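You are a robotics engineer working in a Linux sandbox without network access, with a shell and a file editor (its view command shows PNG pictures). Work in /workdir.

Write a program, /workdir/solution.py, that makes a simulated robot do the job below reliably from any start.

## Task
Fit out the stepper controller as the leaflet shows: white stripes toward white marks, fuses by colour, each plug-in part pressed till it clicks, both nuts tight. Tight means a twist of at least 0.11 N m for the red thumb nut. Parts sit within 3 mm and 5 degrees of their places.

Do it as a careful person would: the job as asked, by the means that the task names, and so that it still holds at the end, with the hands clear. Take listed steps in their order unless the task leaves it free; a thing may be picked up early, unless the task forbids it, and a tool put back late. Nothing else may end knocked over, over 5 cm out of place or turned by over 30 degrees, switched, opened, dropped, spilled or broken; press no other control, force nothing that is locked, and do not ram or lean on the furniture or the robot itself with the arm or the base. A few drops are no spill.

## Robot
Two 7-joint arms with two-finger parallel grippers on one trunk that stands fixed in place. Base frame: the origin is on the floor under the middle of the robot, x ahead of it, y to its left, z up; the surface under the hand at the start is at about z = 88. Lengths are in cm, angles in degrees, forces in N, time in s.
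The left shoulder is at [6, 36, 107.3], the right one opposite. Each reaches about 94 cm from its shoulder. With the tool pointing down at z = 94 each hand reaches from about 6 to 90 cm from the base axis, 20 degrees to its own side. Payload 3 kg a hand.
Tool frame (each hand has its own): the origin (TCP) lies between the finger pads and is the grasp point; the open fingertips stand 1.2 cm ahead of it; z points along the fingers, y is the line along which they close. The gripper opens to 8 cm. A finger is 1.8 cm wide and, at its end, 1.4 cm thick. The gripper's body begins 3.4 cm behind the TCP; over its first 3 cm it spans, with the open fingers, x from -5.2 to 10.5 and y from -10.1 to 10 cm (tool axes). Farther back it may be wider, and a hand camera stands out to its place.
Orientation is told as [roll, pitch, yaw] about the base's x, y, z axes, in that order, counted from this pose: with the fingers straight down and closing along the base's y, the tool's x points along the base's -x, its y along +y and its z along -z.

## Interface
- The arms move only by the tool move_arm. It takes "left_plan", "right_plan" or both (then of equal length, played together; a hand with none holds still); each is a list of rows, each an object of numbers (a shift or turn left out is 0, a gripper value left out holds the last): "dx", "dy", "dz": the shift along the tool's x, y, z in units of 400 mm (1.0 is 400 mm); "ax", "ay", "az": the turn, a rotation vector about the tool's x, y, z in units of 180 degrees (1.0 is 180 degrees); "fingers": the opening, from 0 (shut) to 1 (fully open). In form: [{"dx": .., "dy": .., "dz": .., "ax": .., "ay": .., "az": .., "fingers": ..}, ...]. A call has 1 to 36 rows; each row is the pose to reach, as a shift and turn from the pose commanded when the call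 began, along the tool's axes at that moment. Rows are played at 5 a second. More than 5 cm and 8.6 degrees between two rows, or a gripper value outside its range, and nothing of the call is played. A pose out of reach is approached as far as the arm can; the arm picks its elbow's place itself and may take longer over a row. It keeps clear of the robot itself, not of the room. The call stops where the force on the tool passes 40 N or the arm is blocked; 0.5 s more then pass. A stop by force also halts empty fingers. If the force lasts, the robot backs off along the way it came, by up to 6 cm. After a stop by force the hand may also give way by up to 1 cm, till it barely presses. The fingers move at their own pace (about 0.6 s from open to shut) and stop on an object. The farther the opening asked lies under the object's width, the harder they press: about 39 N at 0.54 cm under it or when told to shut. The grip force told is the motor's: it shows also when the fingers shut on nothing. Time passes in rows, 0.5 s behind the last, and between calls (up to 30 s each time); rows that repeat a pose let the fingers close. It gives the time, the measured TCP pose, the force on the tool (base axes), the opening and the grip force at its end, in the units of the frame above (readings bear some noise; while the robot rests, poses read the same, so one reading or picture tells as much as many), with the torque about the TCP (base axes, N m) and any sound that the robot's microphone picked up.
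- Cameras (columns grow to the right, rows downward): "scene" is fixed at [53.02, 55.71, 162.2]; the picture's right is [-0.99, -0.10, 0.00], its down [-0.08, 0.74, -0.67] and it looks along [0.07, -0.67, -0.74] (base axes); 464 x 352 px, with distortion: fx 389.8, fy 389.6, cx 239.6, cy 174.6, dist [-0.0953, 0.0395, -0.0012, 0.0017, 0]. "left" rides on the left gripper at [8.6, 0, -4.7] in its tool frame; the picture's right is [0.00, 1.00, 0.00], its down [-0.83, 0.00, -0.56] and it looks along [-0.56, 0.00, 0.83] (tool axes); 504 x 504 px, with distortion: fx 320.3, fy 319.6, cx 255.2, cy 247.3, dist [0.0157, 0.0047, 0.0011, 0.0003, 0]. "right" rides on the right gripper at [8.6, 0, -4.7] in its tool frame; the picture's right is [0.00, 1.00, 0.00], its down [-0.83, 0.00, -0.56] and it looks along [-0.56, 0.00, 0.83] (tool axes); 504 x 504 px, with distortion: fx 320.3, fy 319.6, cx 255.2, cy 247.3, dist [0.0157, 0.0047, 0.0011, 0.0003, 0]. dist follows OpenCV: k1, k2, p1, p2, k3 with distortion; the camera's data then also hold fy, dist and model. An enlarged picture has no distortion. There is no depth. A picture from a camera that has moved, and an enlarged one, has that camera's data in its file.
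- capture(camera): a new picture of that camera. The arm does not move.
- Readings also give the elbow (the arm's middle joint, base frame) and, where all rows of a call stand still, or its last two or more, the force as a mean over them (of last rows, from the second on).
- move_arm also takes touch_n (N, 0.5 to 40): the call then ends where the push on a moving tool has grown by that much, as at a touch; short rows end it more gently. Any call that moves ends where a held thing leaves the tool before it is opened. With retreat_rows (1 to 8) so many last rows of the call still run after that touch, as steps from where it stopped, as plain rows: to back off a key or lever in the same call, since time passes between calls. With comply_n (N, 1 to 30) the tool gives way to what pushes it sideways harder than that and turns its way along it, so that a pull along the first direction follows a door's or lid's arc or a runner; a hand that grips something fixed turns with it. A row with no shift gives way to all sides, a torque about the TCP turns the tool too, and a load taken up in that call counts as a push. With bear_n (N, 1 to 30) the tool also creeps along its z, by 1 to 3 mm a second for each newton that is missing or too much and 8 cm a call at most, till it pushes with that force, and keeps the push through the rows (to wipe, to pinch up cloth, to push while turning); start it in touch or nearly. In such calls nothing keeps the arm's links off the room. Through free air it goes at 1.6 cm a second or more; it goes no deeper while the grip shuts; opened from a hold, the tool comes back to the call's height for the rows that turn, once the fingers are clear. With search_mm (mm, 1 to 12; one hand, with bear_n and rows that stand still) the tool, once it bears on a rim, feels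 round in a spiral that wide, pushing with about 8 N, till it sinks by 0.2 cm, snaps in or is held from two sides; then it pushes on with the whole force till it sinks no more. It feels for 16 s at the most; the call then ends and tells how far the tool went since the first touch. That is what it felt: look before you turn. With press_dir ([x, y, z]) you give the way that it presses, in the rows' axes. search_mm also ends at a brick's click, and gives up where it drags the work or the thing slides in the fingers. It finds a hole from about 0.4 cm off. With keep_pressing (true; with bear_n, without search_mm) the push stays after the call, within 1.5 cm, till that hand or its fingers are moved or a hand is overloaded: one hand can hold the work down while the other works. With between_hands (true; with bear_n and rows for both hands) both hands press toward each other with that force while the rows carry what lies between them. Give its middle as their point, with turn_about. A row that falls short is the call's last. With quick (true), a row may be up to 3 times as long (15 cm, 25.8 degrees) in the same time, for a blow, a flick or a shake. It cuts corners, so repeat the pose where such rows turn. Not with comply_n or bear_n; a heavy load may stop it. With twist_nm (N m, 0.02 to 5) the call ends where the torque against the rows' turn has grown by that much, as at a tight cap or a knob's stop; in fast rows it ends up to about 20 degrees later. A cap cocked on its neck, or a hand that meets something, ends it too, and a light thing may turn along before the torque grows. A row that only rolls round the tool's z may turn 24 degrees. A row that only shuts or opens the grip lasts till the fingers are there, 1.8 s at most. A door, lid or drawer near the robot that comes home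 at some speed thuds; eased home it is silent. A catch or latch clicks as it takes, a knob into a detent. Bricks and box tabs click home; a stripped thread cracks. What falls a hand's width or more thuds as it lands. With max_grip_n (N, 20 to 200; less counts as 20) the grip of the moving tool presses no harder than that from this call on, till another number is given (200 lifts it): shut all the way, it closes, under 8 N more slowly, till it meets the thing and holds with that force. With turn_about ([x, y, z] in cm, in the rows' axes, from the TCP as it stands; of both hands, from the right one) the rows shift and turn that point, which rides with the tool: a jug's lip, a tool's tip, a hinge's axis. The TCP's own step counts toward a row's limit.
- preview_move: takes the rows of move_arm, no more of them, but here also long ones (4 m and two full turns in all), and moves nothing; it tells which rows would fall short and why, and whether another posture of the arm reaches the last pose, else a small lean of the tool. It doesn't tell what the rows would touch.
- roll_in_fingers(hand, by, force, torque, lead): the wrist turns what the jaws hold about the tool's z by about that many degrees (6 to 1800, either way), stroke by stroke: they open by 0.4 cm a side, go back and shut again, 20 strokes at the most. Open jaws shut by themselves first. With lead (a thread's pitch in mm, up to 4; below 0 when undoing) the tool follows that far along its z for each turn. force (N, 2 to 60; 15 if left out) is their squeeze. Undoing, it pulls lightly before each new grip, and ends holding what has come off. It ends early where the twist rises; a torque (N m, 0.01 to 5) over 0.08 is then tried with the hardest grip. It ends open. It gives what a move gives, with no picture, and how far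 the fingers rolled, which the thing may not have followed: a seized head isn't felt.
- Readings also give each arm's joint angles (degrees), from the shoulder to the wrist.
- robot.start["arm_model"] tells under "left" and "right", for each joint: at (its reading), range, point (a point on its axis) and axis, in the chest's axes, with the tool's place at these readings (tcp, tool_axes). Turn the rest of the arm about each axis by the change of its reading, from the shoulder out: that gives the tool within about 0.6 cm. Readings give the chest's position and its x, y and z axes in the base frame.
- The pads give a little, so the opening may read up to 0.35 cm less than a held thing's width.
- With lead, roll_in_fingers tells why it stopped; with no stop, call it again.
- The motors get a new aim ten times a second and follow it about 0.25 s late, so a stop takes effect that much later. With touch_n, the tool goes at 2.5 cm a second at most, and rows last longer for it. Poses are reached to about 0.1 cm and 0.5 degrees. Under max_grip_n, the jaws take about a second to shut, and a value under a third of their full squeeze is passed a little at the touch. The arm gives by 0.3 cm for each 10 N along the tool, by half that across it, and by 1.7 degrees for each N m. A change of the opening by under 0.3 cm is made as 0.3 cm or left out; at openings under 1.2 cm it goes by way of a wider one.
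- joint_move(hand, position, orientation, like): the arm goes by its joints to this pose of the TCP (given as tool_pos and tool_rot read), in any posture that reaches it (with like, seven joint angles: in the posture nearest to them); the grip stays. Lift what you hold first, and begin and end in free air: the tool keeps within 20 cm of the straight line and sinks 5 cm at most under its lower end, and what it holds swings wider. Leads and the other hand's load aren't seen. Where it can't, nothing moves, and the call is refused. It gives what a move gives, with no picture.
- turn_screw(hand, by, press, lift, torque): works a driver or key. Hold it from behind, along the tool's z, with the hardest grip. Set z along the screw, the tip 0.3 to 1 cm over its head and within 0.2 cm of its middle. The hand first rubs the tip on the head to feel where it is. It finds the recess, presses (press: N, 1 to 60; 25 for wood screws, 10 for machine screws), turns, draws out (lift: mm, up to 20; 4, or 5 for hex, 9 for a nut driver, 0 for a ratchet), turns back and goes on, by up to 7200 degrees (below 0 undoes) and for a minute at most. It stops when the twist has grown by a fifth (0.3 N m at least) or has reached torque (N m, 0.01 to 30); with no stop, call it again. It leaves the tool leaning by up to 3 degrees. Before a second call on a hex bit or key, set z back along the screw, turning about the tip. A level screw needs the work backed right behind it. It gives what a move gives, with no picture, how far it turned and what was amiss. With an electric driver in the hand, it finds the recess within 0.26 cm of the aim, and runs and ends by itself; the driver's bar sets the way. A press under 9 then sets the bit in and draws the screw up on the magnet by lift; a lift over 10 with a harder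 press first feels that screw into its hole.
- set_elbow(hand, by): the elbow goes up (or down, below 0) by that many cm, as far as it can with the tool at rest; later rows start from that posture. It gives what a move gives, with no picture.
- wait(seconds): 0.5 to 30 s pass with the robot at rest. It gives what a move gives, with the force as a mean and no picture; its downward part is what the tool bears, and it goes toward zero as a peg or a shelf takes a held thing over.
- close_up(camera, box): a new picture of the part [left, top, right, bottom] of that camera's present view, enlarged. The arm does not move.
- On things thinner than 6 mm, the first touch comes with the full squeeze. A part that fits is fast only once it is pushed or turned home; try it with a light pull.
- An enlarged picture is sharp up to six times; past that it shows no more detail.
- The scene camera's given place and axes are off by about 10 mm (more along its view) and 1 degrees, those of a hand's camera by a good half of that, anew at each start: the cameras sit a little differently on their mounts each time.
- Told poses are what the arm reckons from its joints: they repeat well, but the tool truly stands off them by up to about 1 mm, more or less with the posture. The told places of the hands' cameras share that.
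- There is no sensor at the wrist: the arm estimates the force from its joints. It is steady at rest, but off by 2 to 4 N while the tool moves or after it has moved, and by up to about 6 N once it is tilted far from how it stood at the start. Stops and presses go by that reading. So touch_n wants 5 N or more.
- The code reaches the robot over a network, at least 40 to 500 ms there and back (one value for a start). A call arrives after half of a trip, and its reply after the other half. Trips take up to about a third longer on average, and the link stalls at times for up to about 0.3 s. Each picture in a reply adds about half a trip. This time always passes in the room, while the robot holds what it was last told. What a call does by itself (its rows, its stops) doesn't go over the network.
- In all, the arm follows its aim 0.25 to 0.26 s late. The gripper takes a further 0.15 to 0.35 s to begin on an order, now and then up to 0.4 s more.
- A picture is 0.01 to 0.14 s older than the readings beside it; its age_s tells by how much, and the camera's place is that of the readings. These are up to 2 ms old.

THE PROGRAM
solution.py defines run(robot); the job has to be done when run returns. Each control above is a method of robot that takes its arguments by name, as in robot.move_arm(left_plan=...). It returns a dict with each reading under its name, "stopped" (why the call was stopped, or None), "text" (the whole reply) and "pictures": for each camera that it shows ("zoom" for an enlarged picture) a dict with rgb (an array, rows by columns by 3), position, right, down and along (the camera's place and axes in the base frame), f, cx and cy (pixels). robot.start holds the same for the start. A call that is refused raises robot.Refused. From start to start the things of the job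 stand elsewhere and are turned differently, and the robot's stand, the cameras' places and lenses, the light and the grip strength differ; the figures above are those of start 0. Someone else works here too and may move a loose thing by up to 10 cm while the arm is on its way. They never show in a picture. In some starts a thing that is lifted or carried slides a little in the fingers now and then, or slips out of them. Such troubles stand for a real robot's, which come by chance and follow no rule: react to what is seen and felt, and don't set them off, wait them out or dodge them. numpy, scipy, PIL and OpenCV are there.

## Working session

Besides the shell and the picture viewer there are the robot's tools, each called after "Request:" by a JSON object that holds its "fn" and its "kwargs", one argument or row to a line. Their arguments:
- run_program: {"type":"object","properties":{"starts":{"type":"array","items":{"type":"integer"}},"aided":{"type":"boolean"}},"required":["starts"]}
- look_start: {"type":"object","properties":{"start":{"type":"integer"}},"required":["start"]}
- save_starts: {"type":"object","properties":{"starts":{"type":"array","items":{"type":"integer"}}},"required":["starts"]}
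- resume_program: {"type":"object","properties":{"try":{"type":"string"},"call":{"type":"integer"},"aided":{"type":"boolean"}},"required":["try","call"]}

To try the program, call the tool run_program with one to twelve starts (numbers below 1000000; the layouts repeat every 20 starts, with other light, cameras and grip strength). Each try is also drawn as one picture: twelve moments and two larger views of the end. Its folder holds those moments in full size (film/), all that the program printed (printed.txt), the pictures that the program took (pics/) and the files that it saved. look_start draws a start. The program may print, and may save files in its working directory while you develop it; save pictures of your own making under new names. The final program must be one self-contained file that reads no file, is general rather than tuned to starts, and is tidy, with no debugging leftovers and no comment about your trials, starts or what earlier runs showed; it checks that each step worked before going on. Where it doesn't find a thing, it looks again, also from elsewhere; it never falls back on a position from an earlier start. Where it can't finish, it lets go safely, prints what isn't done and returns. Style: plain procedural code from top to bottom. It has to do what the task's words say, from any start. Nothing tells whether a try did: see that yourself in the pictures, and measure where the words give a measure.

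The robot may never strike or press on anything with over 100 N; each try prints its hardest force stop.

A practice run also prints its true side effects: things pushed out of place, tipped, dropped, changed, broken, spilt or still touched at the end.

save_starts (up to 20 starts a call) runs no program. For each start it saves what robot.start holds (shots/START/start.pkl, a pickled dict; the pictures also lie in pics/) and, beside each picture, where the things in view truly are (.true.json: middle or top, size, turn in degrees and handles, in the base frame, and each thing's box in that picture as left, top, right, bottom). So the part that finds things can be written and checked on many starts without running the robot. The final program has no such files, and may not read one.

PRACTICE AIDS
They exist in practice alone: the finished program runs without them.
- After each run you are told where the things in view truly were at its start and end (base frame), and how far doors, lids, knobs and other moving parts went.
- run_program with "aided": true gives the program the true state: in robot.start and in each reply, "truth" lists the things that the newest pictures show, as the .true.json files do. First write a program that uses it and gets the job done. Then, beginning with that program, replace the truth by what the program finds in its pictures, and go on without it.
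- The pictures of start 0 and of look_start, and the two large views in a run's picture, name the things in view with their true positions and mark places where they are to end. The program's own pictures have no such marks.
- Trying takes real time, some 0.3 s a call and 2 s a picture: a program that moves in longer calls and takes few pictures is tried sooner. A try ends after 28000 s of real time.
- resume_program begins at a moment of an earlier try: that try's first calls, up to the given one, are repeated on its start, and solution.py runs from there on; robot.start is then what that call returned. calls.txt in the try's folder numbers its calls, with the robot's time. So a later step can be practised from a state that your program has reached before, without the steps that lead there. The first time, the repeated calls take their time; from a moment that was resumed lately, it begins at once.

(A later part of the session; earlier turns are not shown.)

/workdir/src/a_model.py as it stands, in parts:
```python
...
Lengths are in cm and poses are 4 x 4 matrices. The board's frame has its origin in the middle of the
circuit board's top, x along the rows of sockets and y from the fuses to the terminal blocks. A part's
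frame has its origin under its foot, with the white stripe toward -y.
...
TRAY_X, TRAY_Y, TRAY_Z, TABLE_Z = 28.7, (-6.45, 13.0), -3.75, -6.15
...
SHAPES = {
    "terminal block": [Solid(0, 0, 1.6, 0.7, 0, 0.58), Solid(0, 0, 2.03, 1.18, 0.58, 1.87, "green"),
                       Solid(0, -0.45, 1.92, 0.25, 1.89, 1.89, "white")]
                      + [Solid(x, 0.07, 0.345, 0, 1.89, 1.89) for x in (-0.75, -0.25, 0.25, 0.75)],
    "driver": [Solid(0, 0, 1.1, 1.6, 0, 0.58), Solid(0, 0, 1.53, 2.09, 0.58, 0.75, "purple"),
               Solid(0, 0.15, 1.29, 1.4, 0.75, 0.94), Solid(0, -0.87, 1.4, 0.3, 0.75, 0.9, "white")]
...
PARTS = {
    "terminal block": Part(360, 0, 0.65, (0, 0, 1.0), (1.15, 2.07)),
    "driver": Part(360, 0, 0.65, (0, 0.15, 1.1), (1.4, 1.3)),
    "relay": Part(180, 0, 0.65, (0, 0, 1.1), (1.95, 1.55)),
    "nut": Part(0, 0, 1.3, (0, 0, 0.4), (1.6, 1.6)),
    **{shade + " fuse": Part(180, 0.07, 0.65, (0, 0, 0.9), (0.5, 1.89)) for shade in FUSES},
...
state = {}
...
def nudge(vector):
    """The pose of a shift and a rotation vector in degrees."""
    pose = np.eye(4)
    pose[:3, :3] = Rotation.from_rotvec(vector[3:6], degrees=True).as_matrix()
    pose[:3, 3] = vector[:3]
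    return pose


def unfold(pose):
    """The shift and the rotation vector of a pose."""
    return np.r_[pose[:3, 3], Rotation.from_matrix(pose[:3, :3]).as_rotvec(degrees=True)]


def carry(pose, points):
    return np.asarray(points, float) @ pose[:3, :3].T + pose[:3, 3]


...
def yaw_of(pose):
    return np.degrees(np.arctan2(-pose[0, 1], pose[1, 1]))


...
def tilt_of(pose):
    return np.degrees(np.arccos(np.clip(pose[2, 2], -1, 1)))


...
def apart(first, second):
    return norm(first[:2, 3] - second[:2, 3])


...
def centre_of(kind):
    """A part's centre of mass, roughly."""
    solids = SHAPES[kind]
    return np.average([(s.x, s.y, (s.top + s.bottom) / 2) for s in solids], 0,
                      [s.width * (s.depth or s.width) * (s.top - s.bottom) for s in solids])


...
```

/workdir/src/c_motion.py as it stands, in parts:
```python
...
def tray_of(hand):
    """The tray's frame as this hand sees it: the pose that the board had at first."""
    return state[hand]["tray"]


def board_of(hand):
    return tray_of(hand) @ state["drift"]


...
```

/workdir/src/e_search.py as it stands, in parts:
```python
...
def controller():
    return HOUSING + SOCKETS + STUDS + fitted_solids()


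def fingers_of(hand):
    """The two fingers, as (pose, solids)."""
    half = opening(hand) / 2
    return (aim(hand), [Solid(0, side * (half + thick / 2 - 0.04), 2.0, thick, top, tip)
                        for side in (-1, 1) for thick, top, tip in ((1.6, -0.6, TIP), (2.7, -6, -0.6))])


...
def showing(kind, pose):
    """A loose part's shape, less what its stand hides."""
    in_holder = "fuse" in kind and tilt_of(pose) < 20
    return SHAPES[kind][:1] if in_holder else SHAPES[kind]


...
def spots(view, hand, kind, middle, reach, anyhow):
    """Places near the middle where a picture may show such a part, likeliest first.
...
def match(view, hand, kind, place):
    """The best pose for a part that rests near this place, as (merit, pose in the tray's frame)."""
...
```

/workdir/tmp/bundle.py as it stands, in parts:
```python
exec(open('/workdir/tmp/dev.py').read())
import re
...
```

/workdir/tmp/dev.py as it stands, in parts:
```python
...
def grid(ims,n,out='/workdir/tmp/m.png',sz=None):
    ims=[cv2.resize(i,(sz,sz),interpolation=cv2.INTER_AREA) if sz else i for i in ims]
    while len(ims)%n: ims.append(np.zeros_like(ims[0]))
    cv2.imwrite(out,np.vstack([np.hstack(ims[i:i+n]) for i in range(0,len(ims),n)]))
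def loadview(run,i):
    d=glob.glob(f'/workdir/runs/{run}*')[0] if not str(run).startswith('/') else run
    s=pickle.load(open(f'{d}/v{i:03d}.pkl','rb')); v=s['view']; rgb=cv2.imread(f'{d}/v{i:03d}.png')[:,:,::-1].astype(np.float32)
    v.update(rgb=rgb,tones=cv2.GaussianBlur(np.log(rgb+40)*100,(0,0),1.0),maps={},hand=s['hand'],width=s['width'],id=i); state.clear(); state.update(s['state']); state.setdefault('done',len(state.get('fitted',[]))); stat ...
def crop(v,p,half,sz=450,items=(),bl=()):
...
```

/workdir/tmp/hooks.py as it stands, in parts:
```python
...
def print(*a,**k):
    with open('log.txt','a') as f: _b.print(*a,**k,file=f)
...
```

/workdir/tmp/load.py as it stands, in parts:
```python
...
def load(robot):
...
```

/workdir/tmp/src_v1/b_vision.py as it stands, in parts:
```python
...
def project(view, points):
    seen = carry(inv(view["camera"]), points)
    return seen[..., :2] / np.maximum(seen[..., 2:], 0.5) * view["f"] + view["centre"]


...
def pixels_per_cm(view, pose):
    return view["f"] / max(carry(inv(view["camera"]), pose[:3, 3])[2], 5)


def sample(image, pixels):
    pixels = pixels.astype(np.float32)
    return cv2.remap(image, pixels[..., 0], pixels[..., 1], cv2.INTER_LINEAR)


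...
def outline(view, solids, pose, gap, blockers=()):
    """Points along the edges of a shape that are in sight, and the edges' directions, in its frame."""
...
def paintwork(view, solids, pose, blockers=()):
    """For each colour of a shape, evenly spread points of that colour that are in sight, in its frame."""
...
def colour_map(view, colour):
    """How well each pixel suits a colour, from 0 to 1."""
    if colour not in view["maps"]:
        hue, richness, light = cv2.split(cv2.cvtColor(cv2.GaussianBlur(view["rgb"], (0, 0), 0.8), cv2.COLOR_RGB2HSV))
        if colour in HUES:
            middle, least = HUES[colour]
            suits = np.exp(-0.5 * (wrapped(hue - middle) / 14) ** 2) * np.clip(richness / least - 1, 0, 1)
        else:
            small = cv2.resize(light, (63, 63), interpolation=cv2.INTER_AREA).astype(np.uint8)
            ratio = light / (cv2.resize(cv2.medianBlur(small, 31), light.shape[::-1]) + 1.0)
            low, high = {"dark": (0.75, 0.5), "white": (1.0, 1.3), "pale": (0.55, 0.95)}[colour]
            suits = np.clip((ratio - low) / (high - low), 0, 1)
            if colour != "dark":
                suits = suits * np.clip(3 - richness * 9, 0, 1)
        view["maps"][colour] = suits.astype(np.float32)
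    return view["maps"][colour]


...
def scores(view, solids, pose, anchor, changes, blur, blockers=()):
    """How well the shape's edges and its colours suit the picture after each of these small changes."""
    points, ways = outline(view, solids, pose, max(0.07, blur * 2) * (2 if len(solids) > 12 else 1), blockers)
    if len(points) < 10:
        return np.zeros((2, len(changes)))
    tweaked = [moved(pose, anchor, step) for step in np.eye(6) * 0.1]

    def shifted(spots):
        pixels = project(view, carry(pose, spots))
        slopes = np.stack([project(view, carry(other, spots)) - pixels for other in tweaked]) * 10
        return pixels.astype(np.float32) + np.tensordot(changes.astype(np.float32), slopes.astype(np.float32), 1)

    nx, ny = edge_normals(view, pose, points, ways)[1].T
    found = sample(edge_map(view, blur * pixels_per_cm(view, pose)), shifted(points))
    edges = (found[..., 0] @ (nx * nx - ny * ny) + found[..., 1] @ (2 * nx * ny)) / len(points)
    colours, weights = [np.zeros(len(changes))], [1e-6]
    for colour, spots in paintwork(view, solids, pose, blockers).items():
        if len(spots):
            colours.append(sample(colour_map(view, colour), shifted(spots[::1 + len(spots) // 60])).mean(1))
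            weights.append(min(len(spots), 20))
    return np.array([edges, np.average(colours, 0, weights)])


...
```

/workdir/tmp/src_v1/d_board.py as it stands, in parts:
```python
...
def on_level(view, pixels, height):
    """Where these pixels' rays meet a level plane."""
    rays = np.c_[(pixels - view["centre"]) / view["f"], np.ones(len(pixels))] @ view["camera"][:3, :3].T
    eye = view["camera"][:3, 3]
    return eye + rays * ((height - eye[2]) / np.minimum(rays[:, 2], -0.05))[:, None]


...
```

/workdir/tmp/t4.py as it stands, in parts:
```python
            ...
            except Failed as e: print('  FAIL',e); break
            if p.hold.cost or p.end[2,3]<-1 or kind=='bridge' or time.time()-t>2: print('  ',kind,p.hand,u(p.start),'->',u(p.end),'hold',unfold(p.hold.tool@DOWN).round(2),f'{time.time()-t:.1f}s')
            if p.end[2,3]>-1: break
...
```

View /workdir/tmp/m.png

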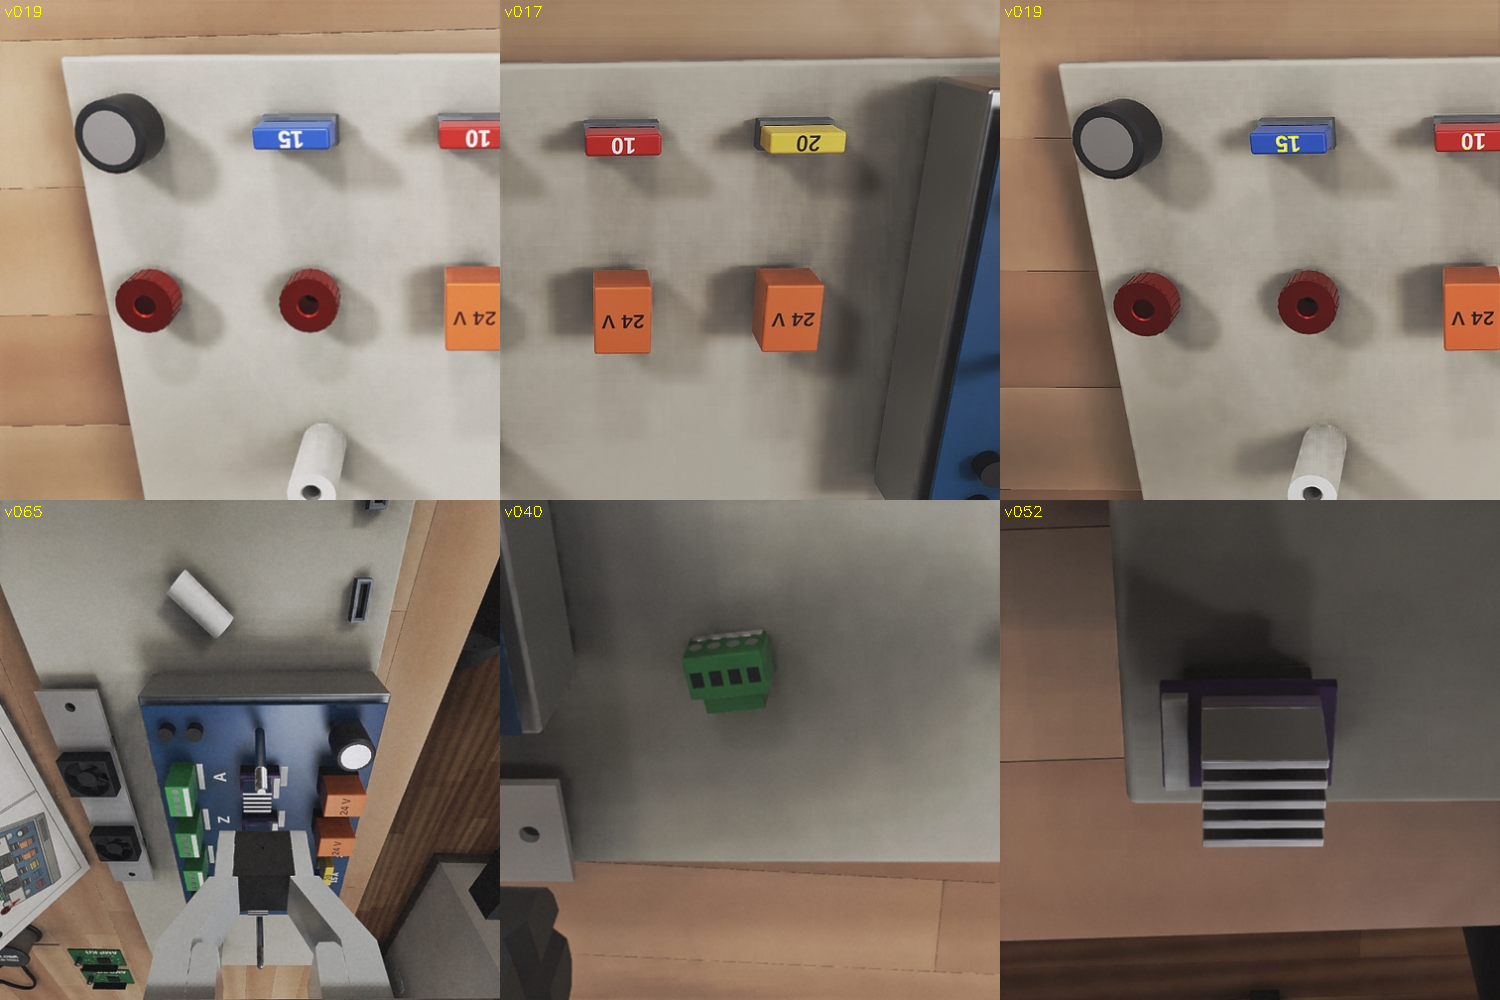

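```bash
cd /workdir && cat > tmp/q.py <<'EOF'
exec(open('/workdir/tmp/dev.py').read())
def u(p): a=unfold(p); return f'({a[0]:.2f},{a[1]:.2f},{a[2]:.2f}|t{tilt_of(p):.0f} y{yaw_of(p):.0f})'
def centre(v):
    p=on_level(v,v['size'][None]/2.,tray_of(v['hand'])[2,3]+TRAY_Z+1)[0]
    return carry(inv(tray_of(v['hand'])),p)[:2]
ims=[]
for run,i,kind,c in (('018_start33',19,'pillar',None),('018_start33',19,'knob',None),('018_start33',15,'knob',None),('017_start21',17,'pillar',None),('017_start21',19,'knob',None),('018_start37',65,'pillar',(16,4)),('015_start2',40,'terminal block',None),('018_start40',52,'driver',None)):
    v=loadview(run,i); h=v['hand']
    c=centre(v) if c is None else c
    t=time.time(); sp=spots(v,h,kind,c,5.3,True); t1=time.time()-t
    print(run,i,kind,c,len(sp),f'{t1:.1f}s')
    for p in sp[:4]:
        t=time.time(); m,P=match(v,h,kind,p); W=tray_of(h)@P
        print('    ',np.array(p),f'{m:.2f}',u(P),scores(v,SHAPES[kind],W,W,np.zeros((1,6)),0.035)[:,0],f'{time.time()-t:.1f}s')
        if m>0.25:
            im=crop(v,carry(W,centre_of(kind)),2.5,300,[(SHAPES[kind],W)]); cv2.putText(im,f'{kind} {m:.2f}',(4,16),0,0.5,(0,255,255),1); ims.append(im)
grid(ims,5)
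EOF
rm -f tmp/m.png; python3 tmp/q.py
```

```text
018_start33 19 pillar [24.082 -1.493] 15 0.8s
     [28.832 -4.993 -6.15 ] 0.34 (28.70,-3.25,-5.46|t93 y135) [0.534 0.65 ] 0.6s
     [20.432 -5.143 -3.75 ] 0.38 (20.70,-3.40,-3.03|t93 y152) [0.459 0.967] 0.5s
     [25.382 -5.143 -3.75 ] 0.35 (25.25,-3.41,-3.03|t93 y166) [0.452 0.89 ] 0.5s
     [27.932 -5.143 -3.75 ] 0.39 (27.63,-3.76,-3.05|t92 y-138) [0.659 0.558] 0.4s
018_start33 19 knob [24.082 -1.493] 4 1.0s
     [27.332 -4.693 -3.75 ] 0.73 (27.18,-4.54,-3.75|t0 y0) [0.804 0.875] 0.7s
     [27.032 -0.043 -3.75 ] 0.26 (27.18,-0.12,-2.15|t174 y-178) [0.453 0.531] 0.5s
     [22.682 -0.043 -3.75 ] 0.31 (22.52,0.05,-2.14|t172 y-173) [0.494 0.614] 0.5s
     [28.832 -4.243 -6.15 ] 0.45 (28.03,-4.15,-6.15|t0 y0) [0.455 0.981] 0.5s
018_start33 15 knob [-4.775 10.537] 3 1.5s
     [-2.875 11.537 -3.75 ] 0.38 (-3.53,11.48,-2.83|t95 y-115) [0.448 0.983] 0.7s
     [-3.175 13.187 -6.15 ] 0.33 (-3.76,13.18,-5.25|t95 y-93) [0.384 1.   ] 0.5s
     [-9.925  5.837 -3.75 ] 0.00 (-10.72,6.63,-2.85|t90 y60) [0.217 0.839] 0.3s
017_start21 17 pillar [14.523 -1.485] 15 1.3s
     [14.473 -2.285 -3.75 ] 0.22 (15.68,-1.29,-3.04|t92 y169) [0.262 0.981] 0.6s
     [16.423 -4.985 -3.75 ] 0.38 (16.38,-3.29,-3.05|t94 y176) [0.461 0.976] 0.4s
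     [17.323 -2.885 -3.75 ] 0.22 (15.98,-3.86,-3.10|t89 y8) [0.347 0.636] 0.4s
     [10.723 -4.985 -3.75 ] 0.25 (10.93,-3.31,-3.01|t93 y142) [0.474 0.461] 0.5s
017_start21 19 knob [24.062 -1.489] 4 0.9s
     [27.462 -4.539 -3.75 ] 0.77 (27.21,-4.45,-3.76|t0 y0) [0.82  0.908] 0.7s
     [22.512 -0.189 -3.75 ] 0.33 (22.53,0.14,-2.15|t173 y180) [0.495 0.704] 0.5s
     [27.162 -0.039 -3.75 ] 0.27 (27.23,0.06,-2.16|t173 y175) [0.445 0.604] 0.5s
     [28.812 -4.089 -6.15 ] 0.46 (28.06,-4.02,-6.15|t0 y0) [0.459 0.999] 0.5s
018_start37 65 pillar (16, 4) 3 0.4s
     [13.7   3.05 -3.75] 0.65 (12.25,2.08,-3.06|t89 y156) [0.782 0.974] 0.8s
     [11.3   7.25 -3.75] 0.27 (11.06,9.02,-3.02|t90 y-138) [0.329 0.974] 0.6s
     [15.5   5.3  -3.75] 0.27 (16.52,6.35,-3.09|t94 y116) [0.35  0.853] 0.7s
015_start2 40 terminal block [-14.487   8.118] 1 7.9s
     [-13.937   5.518  -3.75 ] 0.34 (-14.17,6.90,-3.14|t91 y147) [0.704 0.388] 1.5s
018_start40 52 driver [-27.17   -4.622] 1 18.2s
     [-27.22   -4.672  -3.75 ] 0.34 (-27.20,-4.63,-3.75|t0 y-90) [0.792 0.186] 3.9s
```

View /workdir/tmp/m.png

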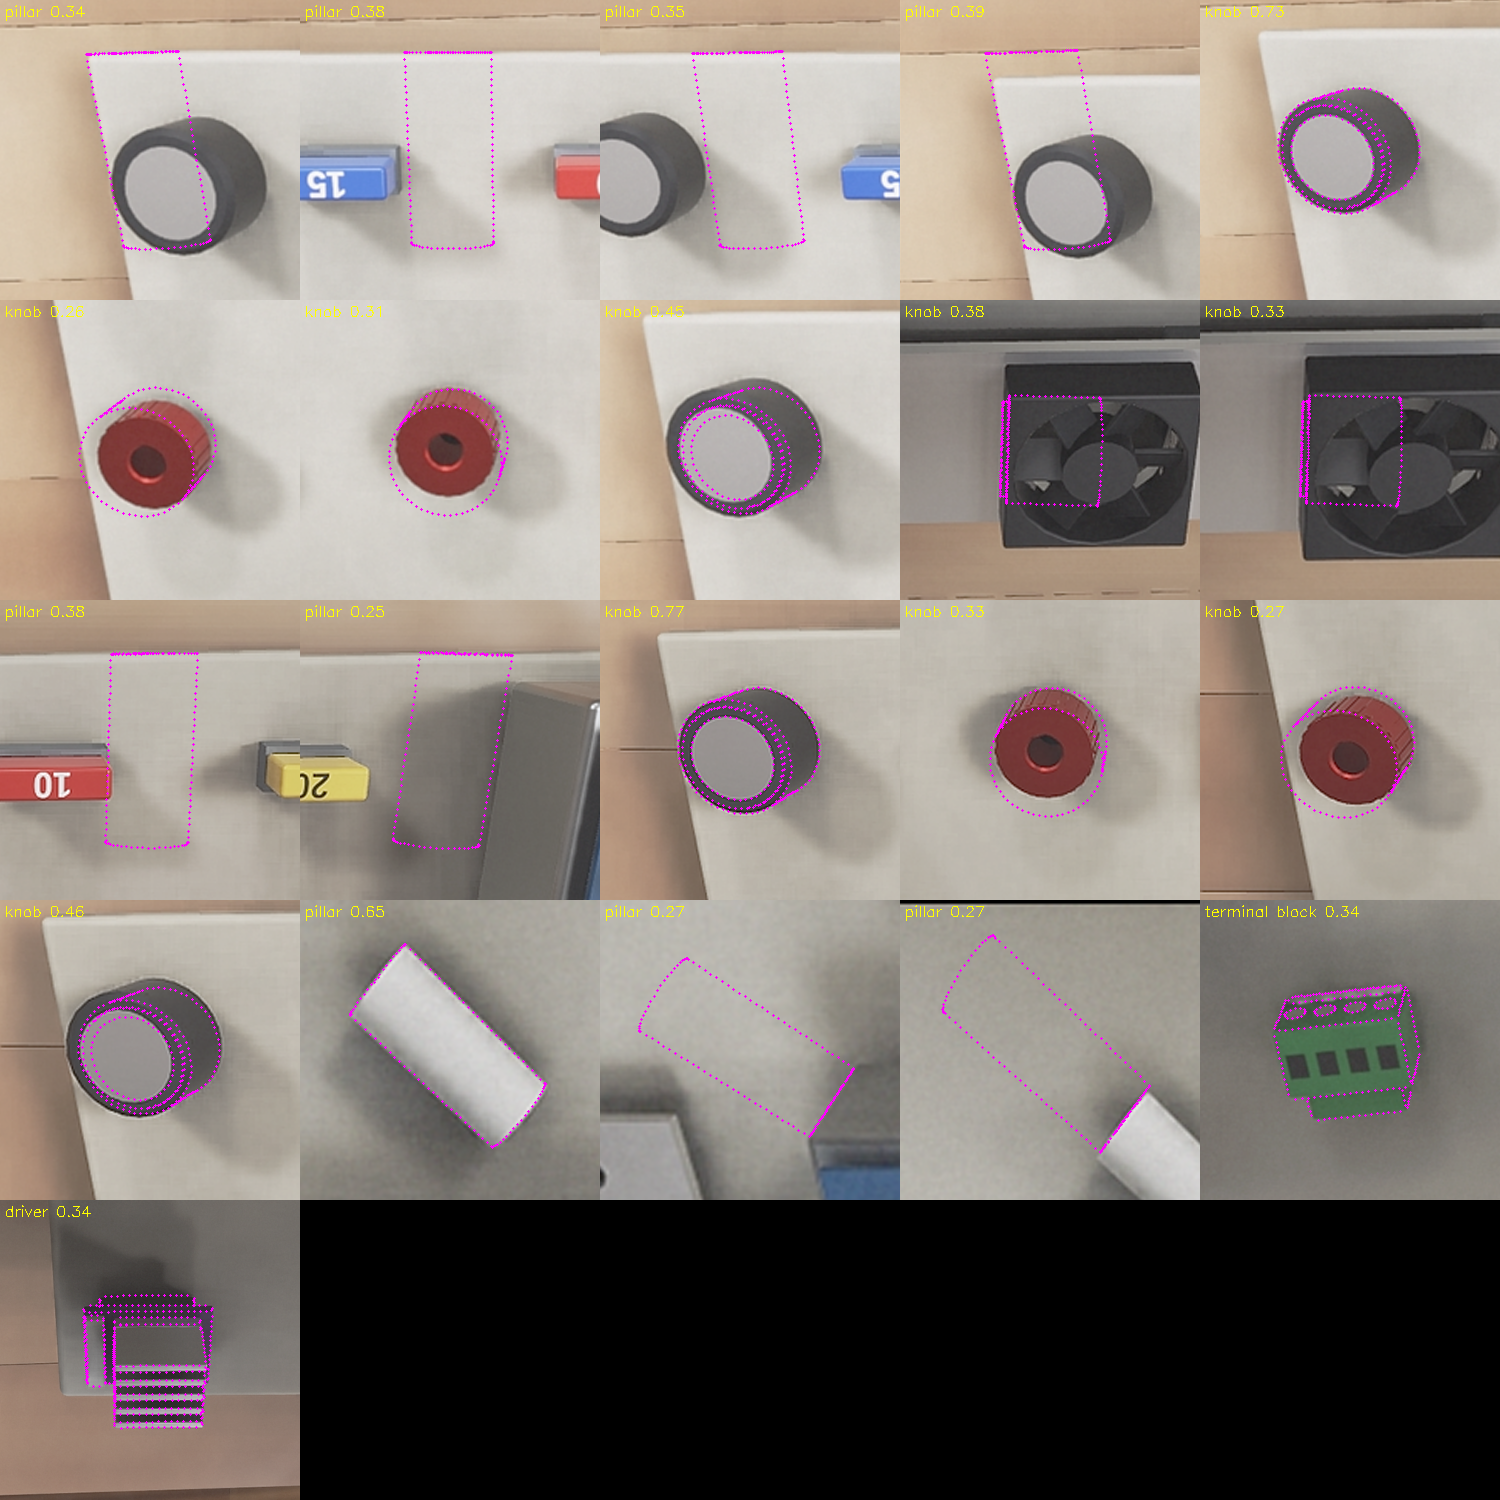

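```bash
cd /workdir && python3 - <<'EOF'
import re
p='src/b_vision.py'; s=open(p).read()
s=s.replace('''    points, ways = outline(view, solids, pose, max(0.07, blur * 2) * (2 if len(solids) > 12 else 1), blockers)
    if len(points) < 10:
        return np.zeros((2, len(changes)))
''','''    gap = max(0.07, blur * 2) * (2 if len(solids) > 12 else 1)
    points, ways = outline(view, solids, pose, gap, blockers)
    if len(points) < 10:
        return np.zeros((2, len(changes)))
    cells = np.round(project(view, carry(pose, points)) / (0.7 * gap * pixels_per_cm(view, pose)))
    distinct = np.unique(cells @ [1, 1j], return_index=True)[1]
    points, ways = points[distinct], ways[distinct]
''')
s=s.replace('''            if colour != "dark":
                suits = suits * np.clip(3 - richness * 9, 0, 1)
''','''            suits = suits * np.clip(3 - richness * (4.5 if colour == "dark" else 9), 0, 1)
''')
open(p,'w').write(s)
EOF
cat > tmp/stat.py <<'EOF'
exec(open('/workdir/tmp/dev.py').read())
import re
def centre(v):
    p=on_level(v,v['size'][None]/2.,tray_of(v['hand'])[2,3]+TRAY_Z+1)[0]
    return carry(inv(tray_of(v['hand'])),p)[:2]
out=[]
for run in sys.argv[2:]:
    d=glob.glob(f'/workdir/runs/{run}*')[0]
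    cs=sorted(glob.glob(d+'/c*.pkl'),key=lambda f:int(re.findall(r'c(\d+)\.pkl',f)[0]))
    truth=pickle.load(open(cs[0],'rb'))['loose']
    for i in range(15,24):
        v=loadview(run,i); h=v['hand']; c=centre(v); state['done']=0
        for kind in PARTS:
            if kind=='bridge': continue
            sp=spots(v,h,kind,c,5.3,kind not in('driver','module','terminal block') or i in(15,19,21))
            for p in sp[:4]:
                m,P=match(v,h,kind,p); W=tray_of(h)@P
                e,cl=scores(v,showing(kind,P),W,W,np.zeros((1,6)),0.035,[fingers_of(h),(board_of(h),controller())])[:,0]
                near=[(k,q) for k,q in truth if norm(carry(q,centre_of(k))[:2]-carry(P,centre_of(kind))[:2])<1.2]
                ok=bool(near) and near[0][0]==kind and apart(near[0][1],P)<0.3 and tilt_of(P)<20
                out.append((run,i,kind,ok,near[0][0] if near else None,m,e,cl,P,p))
    pickle.dump(out,open(sys.argv[1],'wb'))
EOF
(python3 tmp/stat.py tmp/s1.pkl 018_start33 018_start35 018_start40 017_start21 > tmp/o1.txt 2>&1 &
python3 tmp/stat.py tmp/s2.pkl 018_start44 018_start37 018_start43 017_start27 > tmp/o2.txt 2>&1 ; wait); cat tmp/o1.txt tmp/o2.txt
```

```text
Still running in the background as job /tmp/bash_jobs.1000/6be9ef9446a3 (pid 5065).
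```

```bash
cd /workdir; cat /tmp/bash_jobs.1000/6be9ef9446a3/rc 2>/dev/null; pgrep -af stat.py; cat tmp/o1.txt tmp/o2.txt; ls -la tmp/s1.pkl tmp/s2.pkl; grep -n "distinct" src/b_vision.py
```

```text
-rw-r--r-- 1 agent agent 87463 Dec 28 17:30 tmp/s1.pkl
-rw-r--r-- 1 agent agent 85610 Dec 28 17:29 tmp/s2.pkl
170:    distinct = np.unique(cells @ [1, 1j], return_index=True)[1]
171:    points, ways = points[distinct], ways[distinct]
```

```bash
cd /workdir && cat > tmp/q.py <<'EOF'
exec(open('/workdir/tmp/dev.py').read())
R=sum([pickle.load(open(f'tmp/s{k}.pkl','rb')) for k in (1,2)],[])
print(set(r[0] for r in R))
for kind in PARTS:
    T=[r for r in R if r[2]==kind and r[3]]; F=[r for r in R if r[2]==kind and not r[3]]
    if not T: continue
    print('==',kind,len(T),len(F))
    print('  true low :',' '.join(f'{r[5]:.2f}({r[6]:.2f},{r[7]:.2f})' for r in sorted(T,key=lambda r:r[5])[:7]))
    for r in sorted(F,key=lambda r:-r[5])[:5]:
        print(f'  false {r[5]:.2f}({r[6]:.2f},{r[7]:.2f})',r[0],r[1],r[4],r[8][:3,3],f't{tilt_of(r[8]):.0f}',np.array(r[9]))
EOF
python3 tmp/q.py
```

```text
{'018_start43', '018_start33', '018_start44', '018_start37', '018_start35', '018_start40'}
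== terminal block 24 20
  true low : 0.54(0.64,0.79) 0.56(0.65,0.79) 0.57(0.67,0.80) 0.59(0.70,0.78) 0.61(0.70,0.82) 0.62(0.69,0.84) 0.62(0.72,0.79)
  false 0.27(0.47,0.37) 018_start44 23 driver [-18.007  -4.922  -3.753] t0 [-18.326  -5.153  -3.75 ]
  false 0.24(0.44,0.36) 018_start37 21 driver [-26.807  -4.789  -3.747] t0 [-27.086  -5.119  -3.75 ]
  false 0.24(0.47,0.29) 018_start37 23 driver [-18.033  -5.01   -3.751] t0 [-18.331  -5.288  -3.75 ]
  false 0.23(0.41,0.39) 018_start44 21 driver [-26.795  -4.723  -3.748] t0 [-27.02   -4.941  -3.75 ]
  false 0.23(0.41,0.38) 018_start40 21 driver [-26.773  -4.71   -3.745] t0 [-27.021  -4.904  -3.75 ]
== driver 24 10
  true low : 0.40(0.57,0.58) 0.47(0.63,0.63) 0.47(0.66,0.60) 0.48(0.63,0.67) 0.48(0.58,0.77) 0.50(0.65,0.66) 0.50(0.69,0.61)
  false 0.14(0.39,0.17) 018_start37 21 terminal block [-21.322  -0.064  -2.904] t92 [-22.436  -0.319  -3.75 ]
  false 0.13(0.33,0.25) 018_start33 21 terminal block [-21.362  -0.034  -2.926] t88 [-22.176  -0.267  -3.75 ]
  false 0.13(0.35,0.20) 018_start40 21 terminal block [-21.291  -0.065  -2.894] t91 [-22.371  -0.104  -3.75 ]
  false 0.12(0.25,0.41) 018_start37 21 terminal block [-26.855  -1.357  -3.233] t72 [-27.086  -0.619  -3.75 ]
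  false 0.12(0.25,0.35) 018_start44 21 terminal block [-26.917  -1.252  -3.24 ] t70 [-27.17   -0.591  -3.75 ]
== relay 12 12
  true low : 0.68(0.69,0.99) 0.69(0.70,0.98) 0.70(0.71,0.98) 0.71(0.72,0.97) 0.72(0.74,0.98) 0.73(0.75,0.96) 0.73(0.75,0.96)
  false 0.26(0.34,0.88) 018_start43 22 None [-16.784  13.72   -2.768] t94 [-18.924  12.988  -3.75 ]
  false 0.24(0.31,0.69) 018_start40 18 None [18.595 13.617 -3.744] t0 [18.219 12.971 -3.75 ]
  false 0.24(0.31,0.86) 018_start37 20 None [20.6   15.107 -2.976] t96 [20.875 12.967 -3.75 ]
  false 0.23(0.31,0.62) 018_start40 20 None [20.536 13.639 -3.752] t0 [20.891 12.991 -3.75 ]
  false 0.21(0.22,0.92) 018_start33 19 None [29.258  1.499 -3.755] t0 [28.682  2.057 -3.75 ]
== nut 12 23
  true low : 0.70(0.77,0.88) 0.72(0.79,0.87) 0.74(0.80,0.89) 0.74(0.80,0.89) 0.75(0.80,0.90) 0.75(0.80,0.91) 0.75(0.79,0.93)
  false 0.37(0.56,0.66) 018_start35 17 red fuse [18.135 -3.94  -2.932] t97 [18.059 -4.66  -3.75 ]
  false 0.32(0.48,0.72) 018_start33 17 red fuse [18.127 -3.747 -2.927] t92 [17.968 -4.556 -3.75 ]
  false 0.32(0.49,0.67) 018_start43 17 red fuse [18.125 -4.    -2.946] t96 [18.012 -4.87  -3.75 ]
  false 0.28(0.43,0.68) 018_start37 17 red fuse [18.172 -4.012 -2.913] t96 [18.322 -4.794 -3.75 ]
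  false 0.26(0.39,0.68) 018_start44 17 red fuse [18.22  -3.663 -2.968] t94 [18.448 -4.815 -3.75 ]
== red fuse 6 29
  true low : 0.64(0.72,0.84) 0.67(0.76,0.83) 0.67(0.73,0.88) 0.67(0.76,0.84) 0.70(0.78,0.84) 0.70(0.79,0.82)
  false 0.30(0.49,0.46) 018_start37 17 relay [18.573 -0.142 -3.679] t0 [18.472 -0.144 -3.75 ]
  false 0.30(0.45,0.52) 018_start40 17 relay [18.52   0.01  -3.685] t0 [18.326  0.154 -3.75 ]
  false 0.27(0.46,0.40) 018_start44 17 relay [18.55   0.046 -3.678] t0 [18.448 -0.015 -3.75 ]
  false 0.26(0.28,0.89) 018_start35 19 nut [27.075 -0.356 -3.687] t0 [27.318 -0.181 -3.75 ]
  false 0.26(0.38,0.56) 018_start40 17 relay [13.901  0.03  -3.678] t0 [13.826  0.004 -3.75 ]
== blue fuse 6 19
  true low : 0.60(0.70,0.80) 0.64(0.76,0.78) 0.65(0.74,0.83) 0.66(0.77,0.79) 0.67(0.79,0.78) 0.69(0.80,0.81)
  false 0.24(0.81,0.00) 018_start37 17 red fuse [18.07  -4.765 -3.675] t0 [18.322 -4.944 -3.75 ]
  false 0.24(0.37,0.65) 018_start37 17 None [8.042 1.198 0.24 ] t89 [9.472 1.506 0.   ]
  false 0.23(0.37,0.64) 018_start43 17 None [8.049 1.465 0.223] t87 [9.462 1.43  0.   ]
  false 0.23(0.36,0.47) 018_start33 23 None [-9.561  2.762  0.073] t0 [-9.761  2.639  0.   ]
  false 0.21(0.33,0.65) 018_start33 17 None [8.143 2.033 0.258] t83 [9.418 1.594 0.   ]
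== yellow fuse 6 7
  true low : 0.74(0.77,0.95) 0.76(0.78,0.95) 0.77(0.80,0.94) 0.78(0.81,0.95) 0.79(0.84,0.92) 0.79(0.82,0.96)
  false 0.24(0.81,0.00) 018_start37 17 red fuse [18.07  -4.765 -3.675] t0 [18.322 -4.944 -3.75 ]
  false 0.23(0.76,0.00) 018_start44 19 blue fuse [22.595 -4.65  -3.682] t0 [22.509 -4.825 -3.75 ]
  false 0.23(0.76,0.00) 018_start33 19 blue fuse [22.567 -4.576 -3.683] t0 [22.532 -4.693 -3.75 ]
  false 0.22(0.74,0.00) 018_start37 19 blue fuse [22.588 -4.767 -3.682] t0 [22.509 -4.972 -3.75 ]
  false 0.19(0.42,0.23) 018_start33 22 None [-21.39   12.67   -3.682] t0 [-21.741  12.359  -3.75 ]
== knob 6 92
  true low : 0.67(0.76,0.83) 0.69(0.73,0.93) 0.73(0.79,0.89) 0.73(0.80,0.88) 0.75(0.79,0.92) 0.77(0.80,0.94)
  false 0.47(0.56,0.99) 018_start37 16 None [ 3.465 11.471 -2.858] t96 [ 2.635 10.746 -3.75 ]
  false 0.44(0.52,0.99) 018_start43 16 None [ 3.49  10.834 -2.849] t95 [ 3.076 11.659 -3.75 ]
  false 0.44(0.44,0.98) 018_start35 19 knob [28.018 -4.193 -6.141] t0 [28.818 -4.381 -6.15 ]
  false 0.43(0.51,0.98) 018_start43 16 None [ 3.799 13.205 -5.246] t97 [ 3.076 13.009 -6.15 ]
  false 0.41(0.50,0.97) 018_start37 16 None [ 3.734 12.992 -5.254] t96 [ 3.085 13.896 -6.15 ]
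== module 6 65
  true low : 0.56(0.64,0.81) 0.58(0.69,0.77) 0.61(0.71,0.80) 0.68(0.82,0.75) 0.70(0.79,0.83) 0.72(0.79,0.86)
  false 0.35(0.44,0.90) 018_start35 15 None [-0.299  8.608 -3.212] t59 [ 0.267  9.227 -3.75 ]
  false 0.34(0.42,0.92) 018_start40 15 None [-3.586 10.676 -2.214] t174 [-3.473 10.725 -3.75 ]
  false 0.33(0.39,0.98) 018_start44 16 None [ 3.502 10.715 -2.245] t173 [ 2.925 11.487 -3.75 ]
  false 0.33(0.38,1.00) 018_start40 16 None [ 3.442 10.692 -2.207] t175 [ 2.773 11.524 -3.75 ]
  false 0.32(0.39,0.97) 018_start44 15 None [-3.573 10.706 -2.226] t174 [-3.628 10.782 -3.75 ]
== pillar 12 203
  true low : 0.54(0.62,0.81) 0.59(0.65,0.87) 0.62(0.66,0.90) 0.66(0.74,0.84) 0.66(0.71,0.90) 0.68(0.71,0.94) 0.69(0.75,0.89)
  false 0.51(0.68,0.82) 018_start35 18 None [ 9.147  3.336 -3.049] t93 [10.263  5.799 -3.75 ]
  false 0.47(0.57,0.97) 018_start33 21 None [-27.703  -0.92   -3.012] t95 [-27.726  -2.517  -3.75 ]
  false 0.42(0.51,0.94) 018_start35 21 None [-27.767  -0.998  -3.058] t93 [-27.772  -2.636  -3.75 ]
  false 0.41(0.53,0.88) 018_start40 21 None [-27.658  -0.814  -3.055] t95 [-27.621  -2.504  -3.75 ]
  false 0.40(0.50,0.92) 018_start37 21 None [-27.685  -1.078  -3.067] t91 [-27.686  -2.719  -3.75 ]
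```

```bash
cd /workdir && pkill -f tmp/stat.py; cat > tmp/q.py <<'EOF'
exec(open('/workdir/tmp/dev.py').read())
import re
def ratio(view):
    hue, richness, light = cv2.split(cv2.cvtColor(cv2.GaussianBlur(view["rgb"], (0, 0), 0.8), cv2.COLOR_RGB2HSV))
    small = cv2.resize(light, (63, 63), interpolation=cv2.INTER_AREA).astype(np.uint8)
    return light / (cv2.resize(cv2.medianBlur(small, 31), light.shape[::-1]) + 1.0), richness
ims=[]
for d in sorted(glob.glob('runs/01[78]*')):
    t=open(d+'/log.txt').read(); cur=None; s=d[5:]
    for m in re.finditer(r'\[v(\d+)\]|m pillar ([\d.]+) \(([^|]*)\|([^)]*)\)',t):
        if m[1]: cur=int(m[1]); continue
        if float(m[2])<0.45 or cur>70: continue
        v=loadview(d[5:],cur); P=tray_of(v['hand'])@nudge(np.array(eval(m[3])+eval(m[4])))
        r,sat=ratio(v); px=project(v,carry(P,paintwork(v,SHAPES['pillar'],P)['pale']))[None]
        q=np.percentile(sample(r,px),[15,50,85])
        s+=f' | v{cur} {q[0]:.2f} {q[1]:.2f} {q[2]:.2f}'
    print(s[:230])
EOF
python3 tmp/q.py
```

```text
Traceback (most recent call last):
  File "/workdir/tmp/q.py", line 9, in <module>
    t=open(d+'/log.txt').read(); cur=None; s=d[5:]
      ~~~~^^^^^^^^^^^^^^
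FileNotFoundError: [Errno 2] No such file or directory: 'runs/017_start21/log.txt'
```

```bash
cd /workdir && sed -i "s#t=open(d+'/log.txt').read()#t=open((glob.glob(d+'/log.txt')+[d+'/printed.txt'])[0]).read()#" tmp/q.py && python3 tmp/q.py
```

```text
017_start21 | v22 0.64 0.88 1.23 | v63 0.65 0.90 1.22 | v65 0.91 1.33 1.71
017_start25 | v20 0.91 1.13 1.24 | v22 0.77 0.97 1.30 | v54 0.74 1.01 1.20 | v56 0.85 1.16 1.85
017_start26 | v20 0.86 1.11 1.20 | v22 0.84 1.02 1.30 | v57 0.85 1.08 1.16 | v59 0.82 1.07 1.65
017_start27 | v20 0.88 1.18 1.35 | v21 0.90 1.09 1.44 | v66 0.79 1.05 1.24 | v68 0.88 1.09 1.58
017_start28 | v20 0.93 1.12 1.23 | v22 0.80 1.00 1.34 | v54 0.74 1.00 1.19 | v56 0.81 1.12 1.79
017_start29 | v20 0.96 1.14 1.17 | v22 0.96 1.17 1.25 | v54 0.77 1.02 1.14 | v56 0.74 1.04 1.53
017_start30 | v20 0.92 1.13 1.21 | v22 0.85 1.07 1.34 | v54 0.77 1.03 1.19 | v56 0.78 1.07 1.77
017_start32 | v20 0.88 1.16 1.30 | v22 0.76 0.94 1.39 | v58 0.77 1.07 1.23 | v60 0.84 1.13 1.64
018_start33 | v20 0.93 1.09 1.14 | v21 0.90 1.07 1.24 | v54 0.76 1.00 1.14 | v56 0.81 1.05 1.53
018_start34 | v20 0.96 1.12 1.24 | v22 0.86 1.03 1.29 | v54 0.72 1.02 1.21 | v56 0.82 1.05 1.57
018_start35 | v20 0.96 1.11 1.22 | v22 0.87 1.04 1.22 | v65 0.75 1.03 1.19 | v67 0.79 1.03 1.51
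018_start36 | v20 0.92 1.11 1.19 | v21 0.91 1.06 1.25 | v54 0.84 1.05 1.13 | v56 0.77 1.04 1.36
018_start37 | v20 0.90 1.11 1.23 | v22 0.78 1.00 1.30 | v64 0.73 1.01 1.20 | v66 0.82 1.15 1.83
018_start38 | v20 0.97 1.18 1.31 | v22 0.87 1.12 1.48 | v54 0.74 1.04 1.27 | v56 0.78 1.07 1.91
018_start39 | v20 0.89 1.13 1.20 | v22 0.86 1.08 1.30 | v54 0.75 1.02 1.17 | v56 0.78 1.08 1.79
018_start40 | v20 0.87 1.21 1.32 | v22 0.79 0.96 1.38
018_start42 | v20 0.95 1.19 1.25 | v22 0.86 1.10 1.29 | v54 0.76 1.04 1.23 | v56 0.86 1.20 1.85
018_start43 | v20 0.98 1.13 1.16 | v22 0.96 1.20 1.29 | v64 0.78 1.03 1.14 | v66 0.75 1.07 1.71
018_start44 | v20 0.84 1.12 1.18 | v21 0.78 0.98 1.41 | v55 0.87 1.10 1.19 | v57 0.84 1.20 1.87
018_start51 | v20 0.90 1.15 1.27 | v21 0.92 1.09 1.42 | v54 0.76 1.08 1.23 | v56 0.78 1.08 1.75
```

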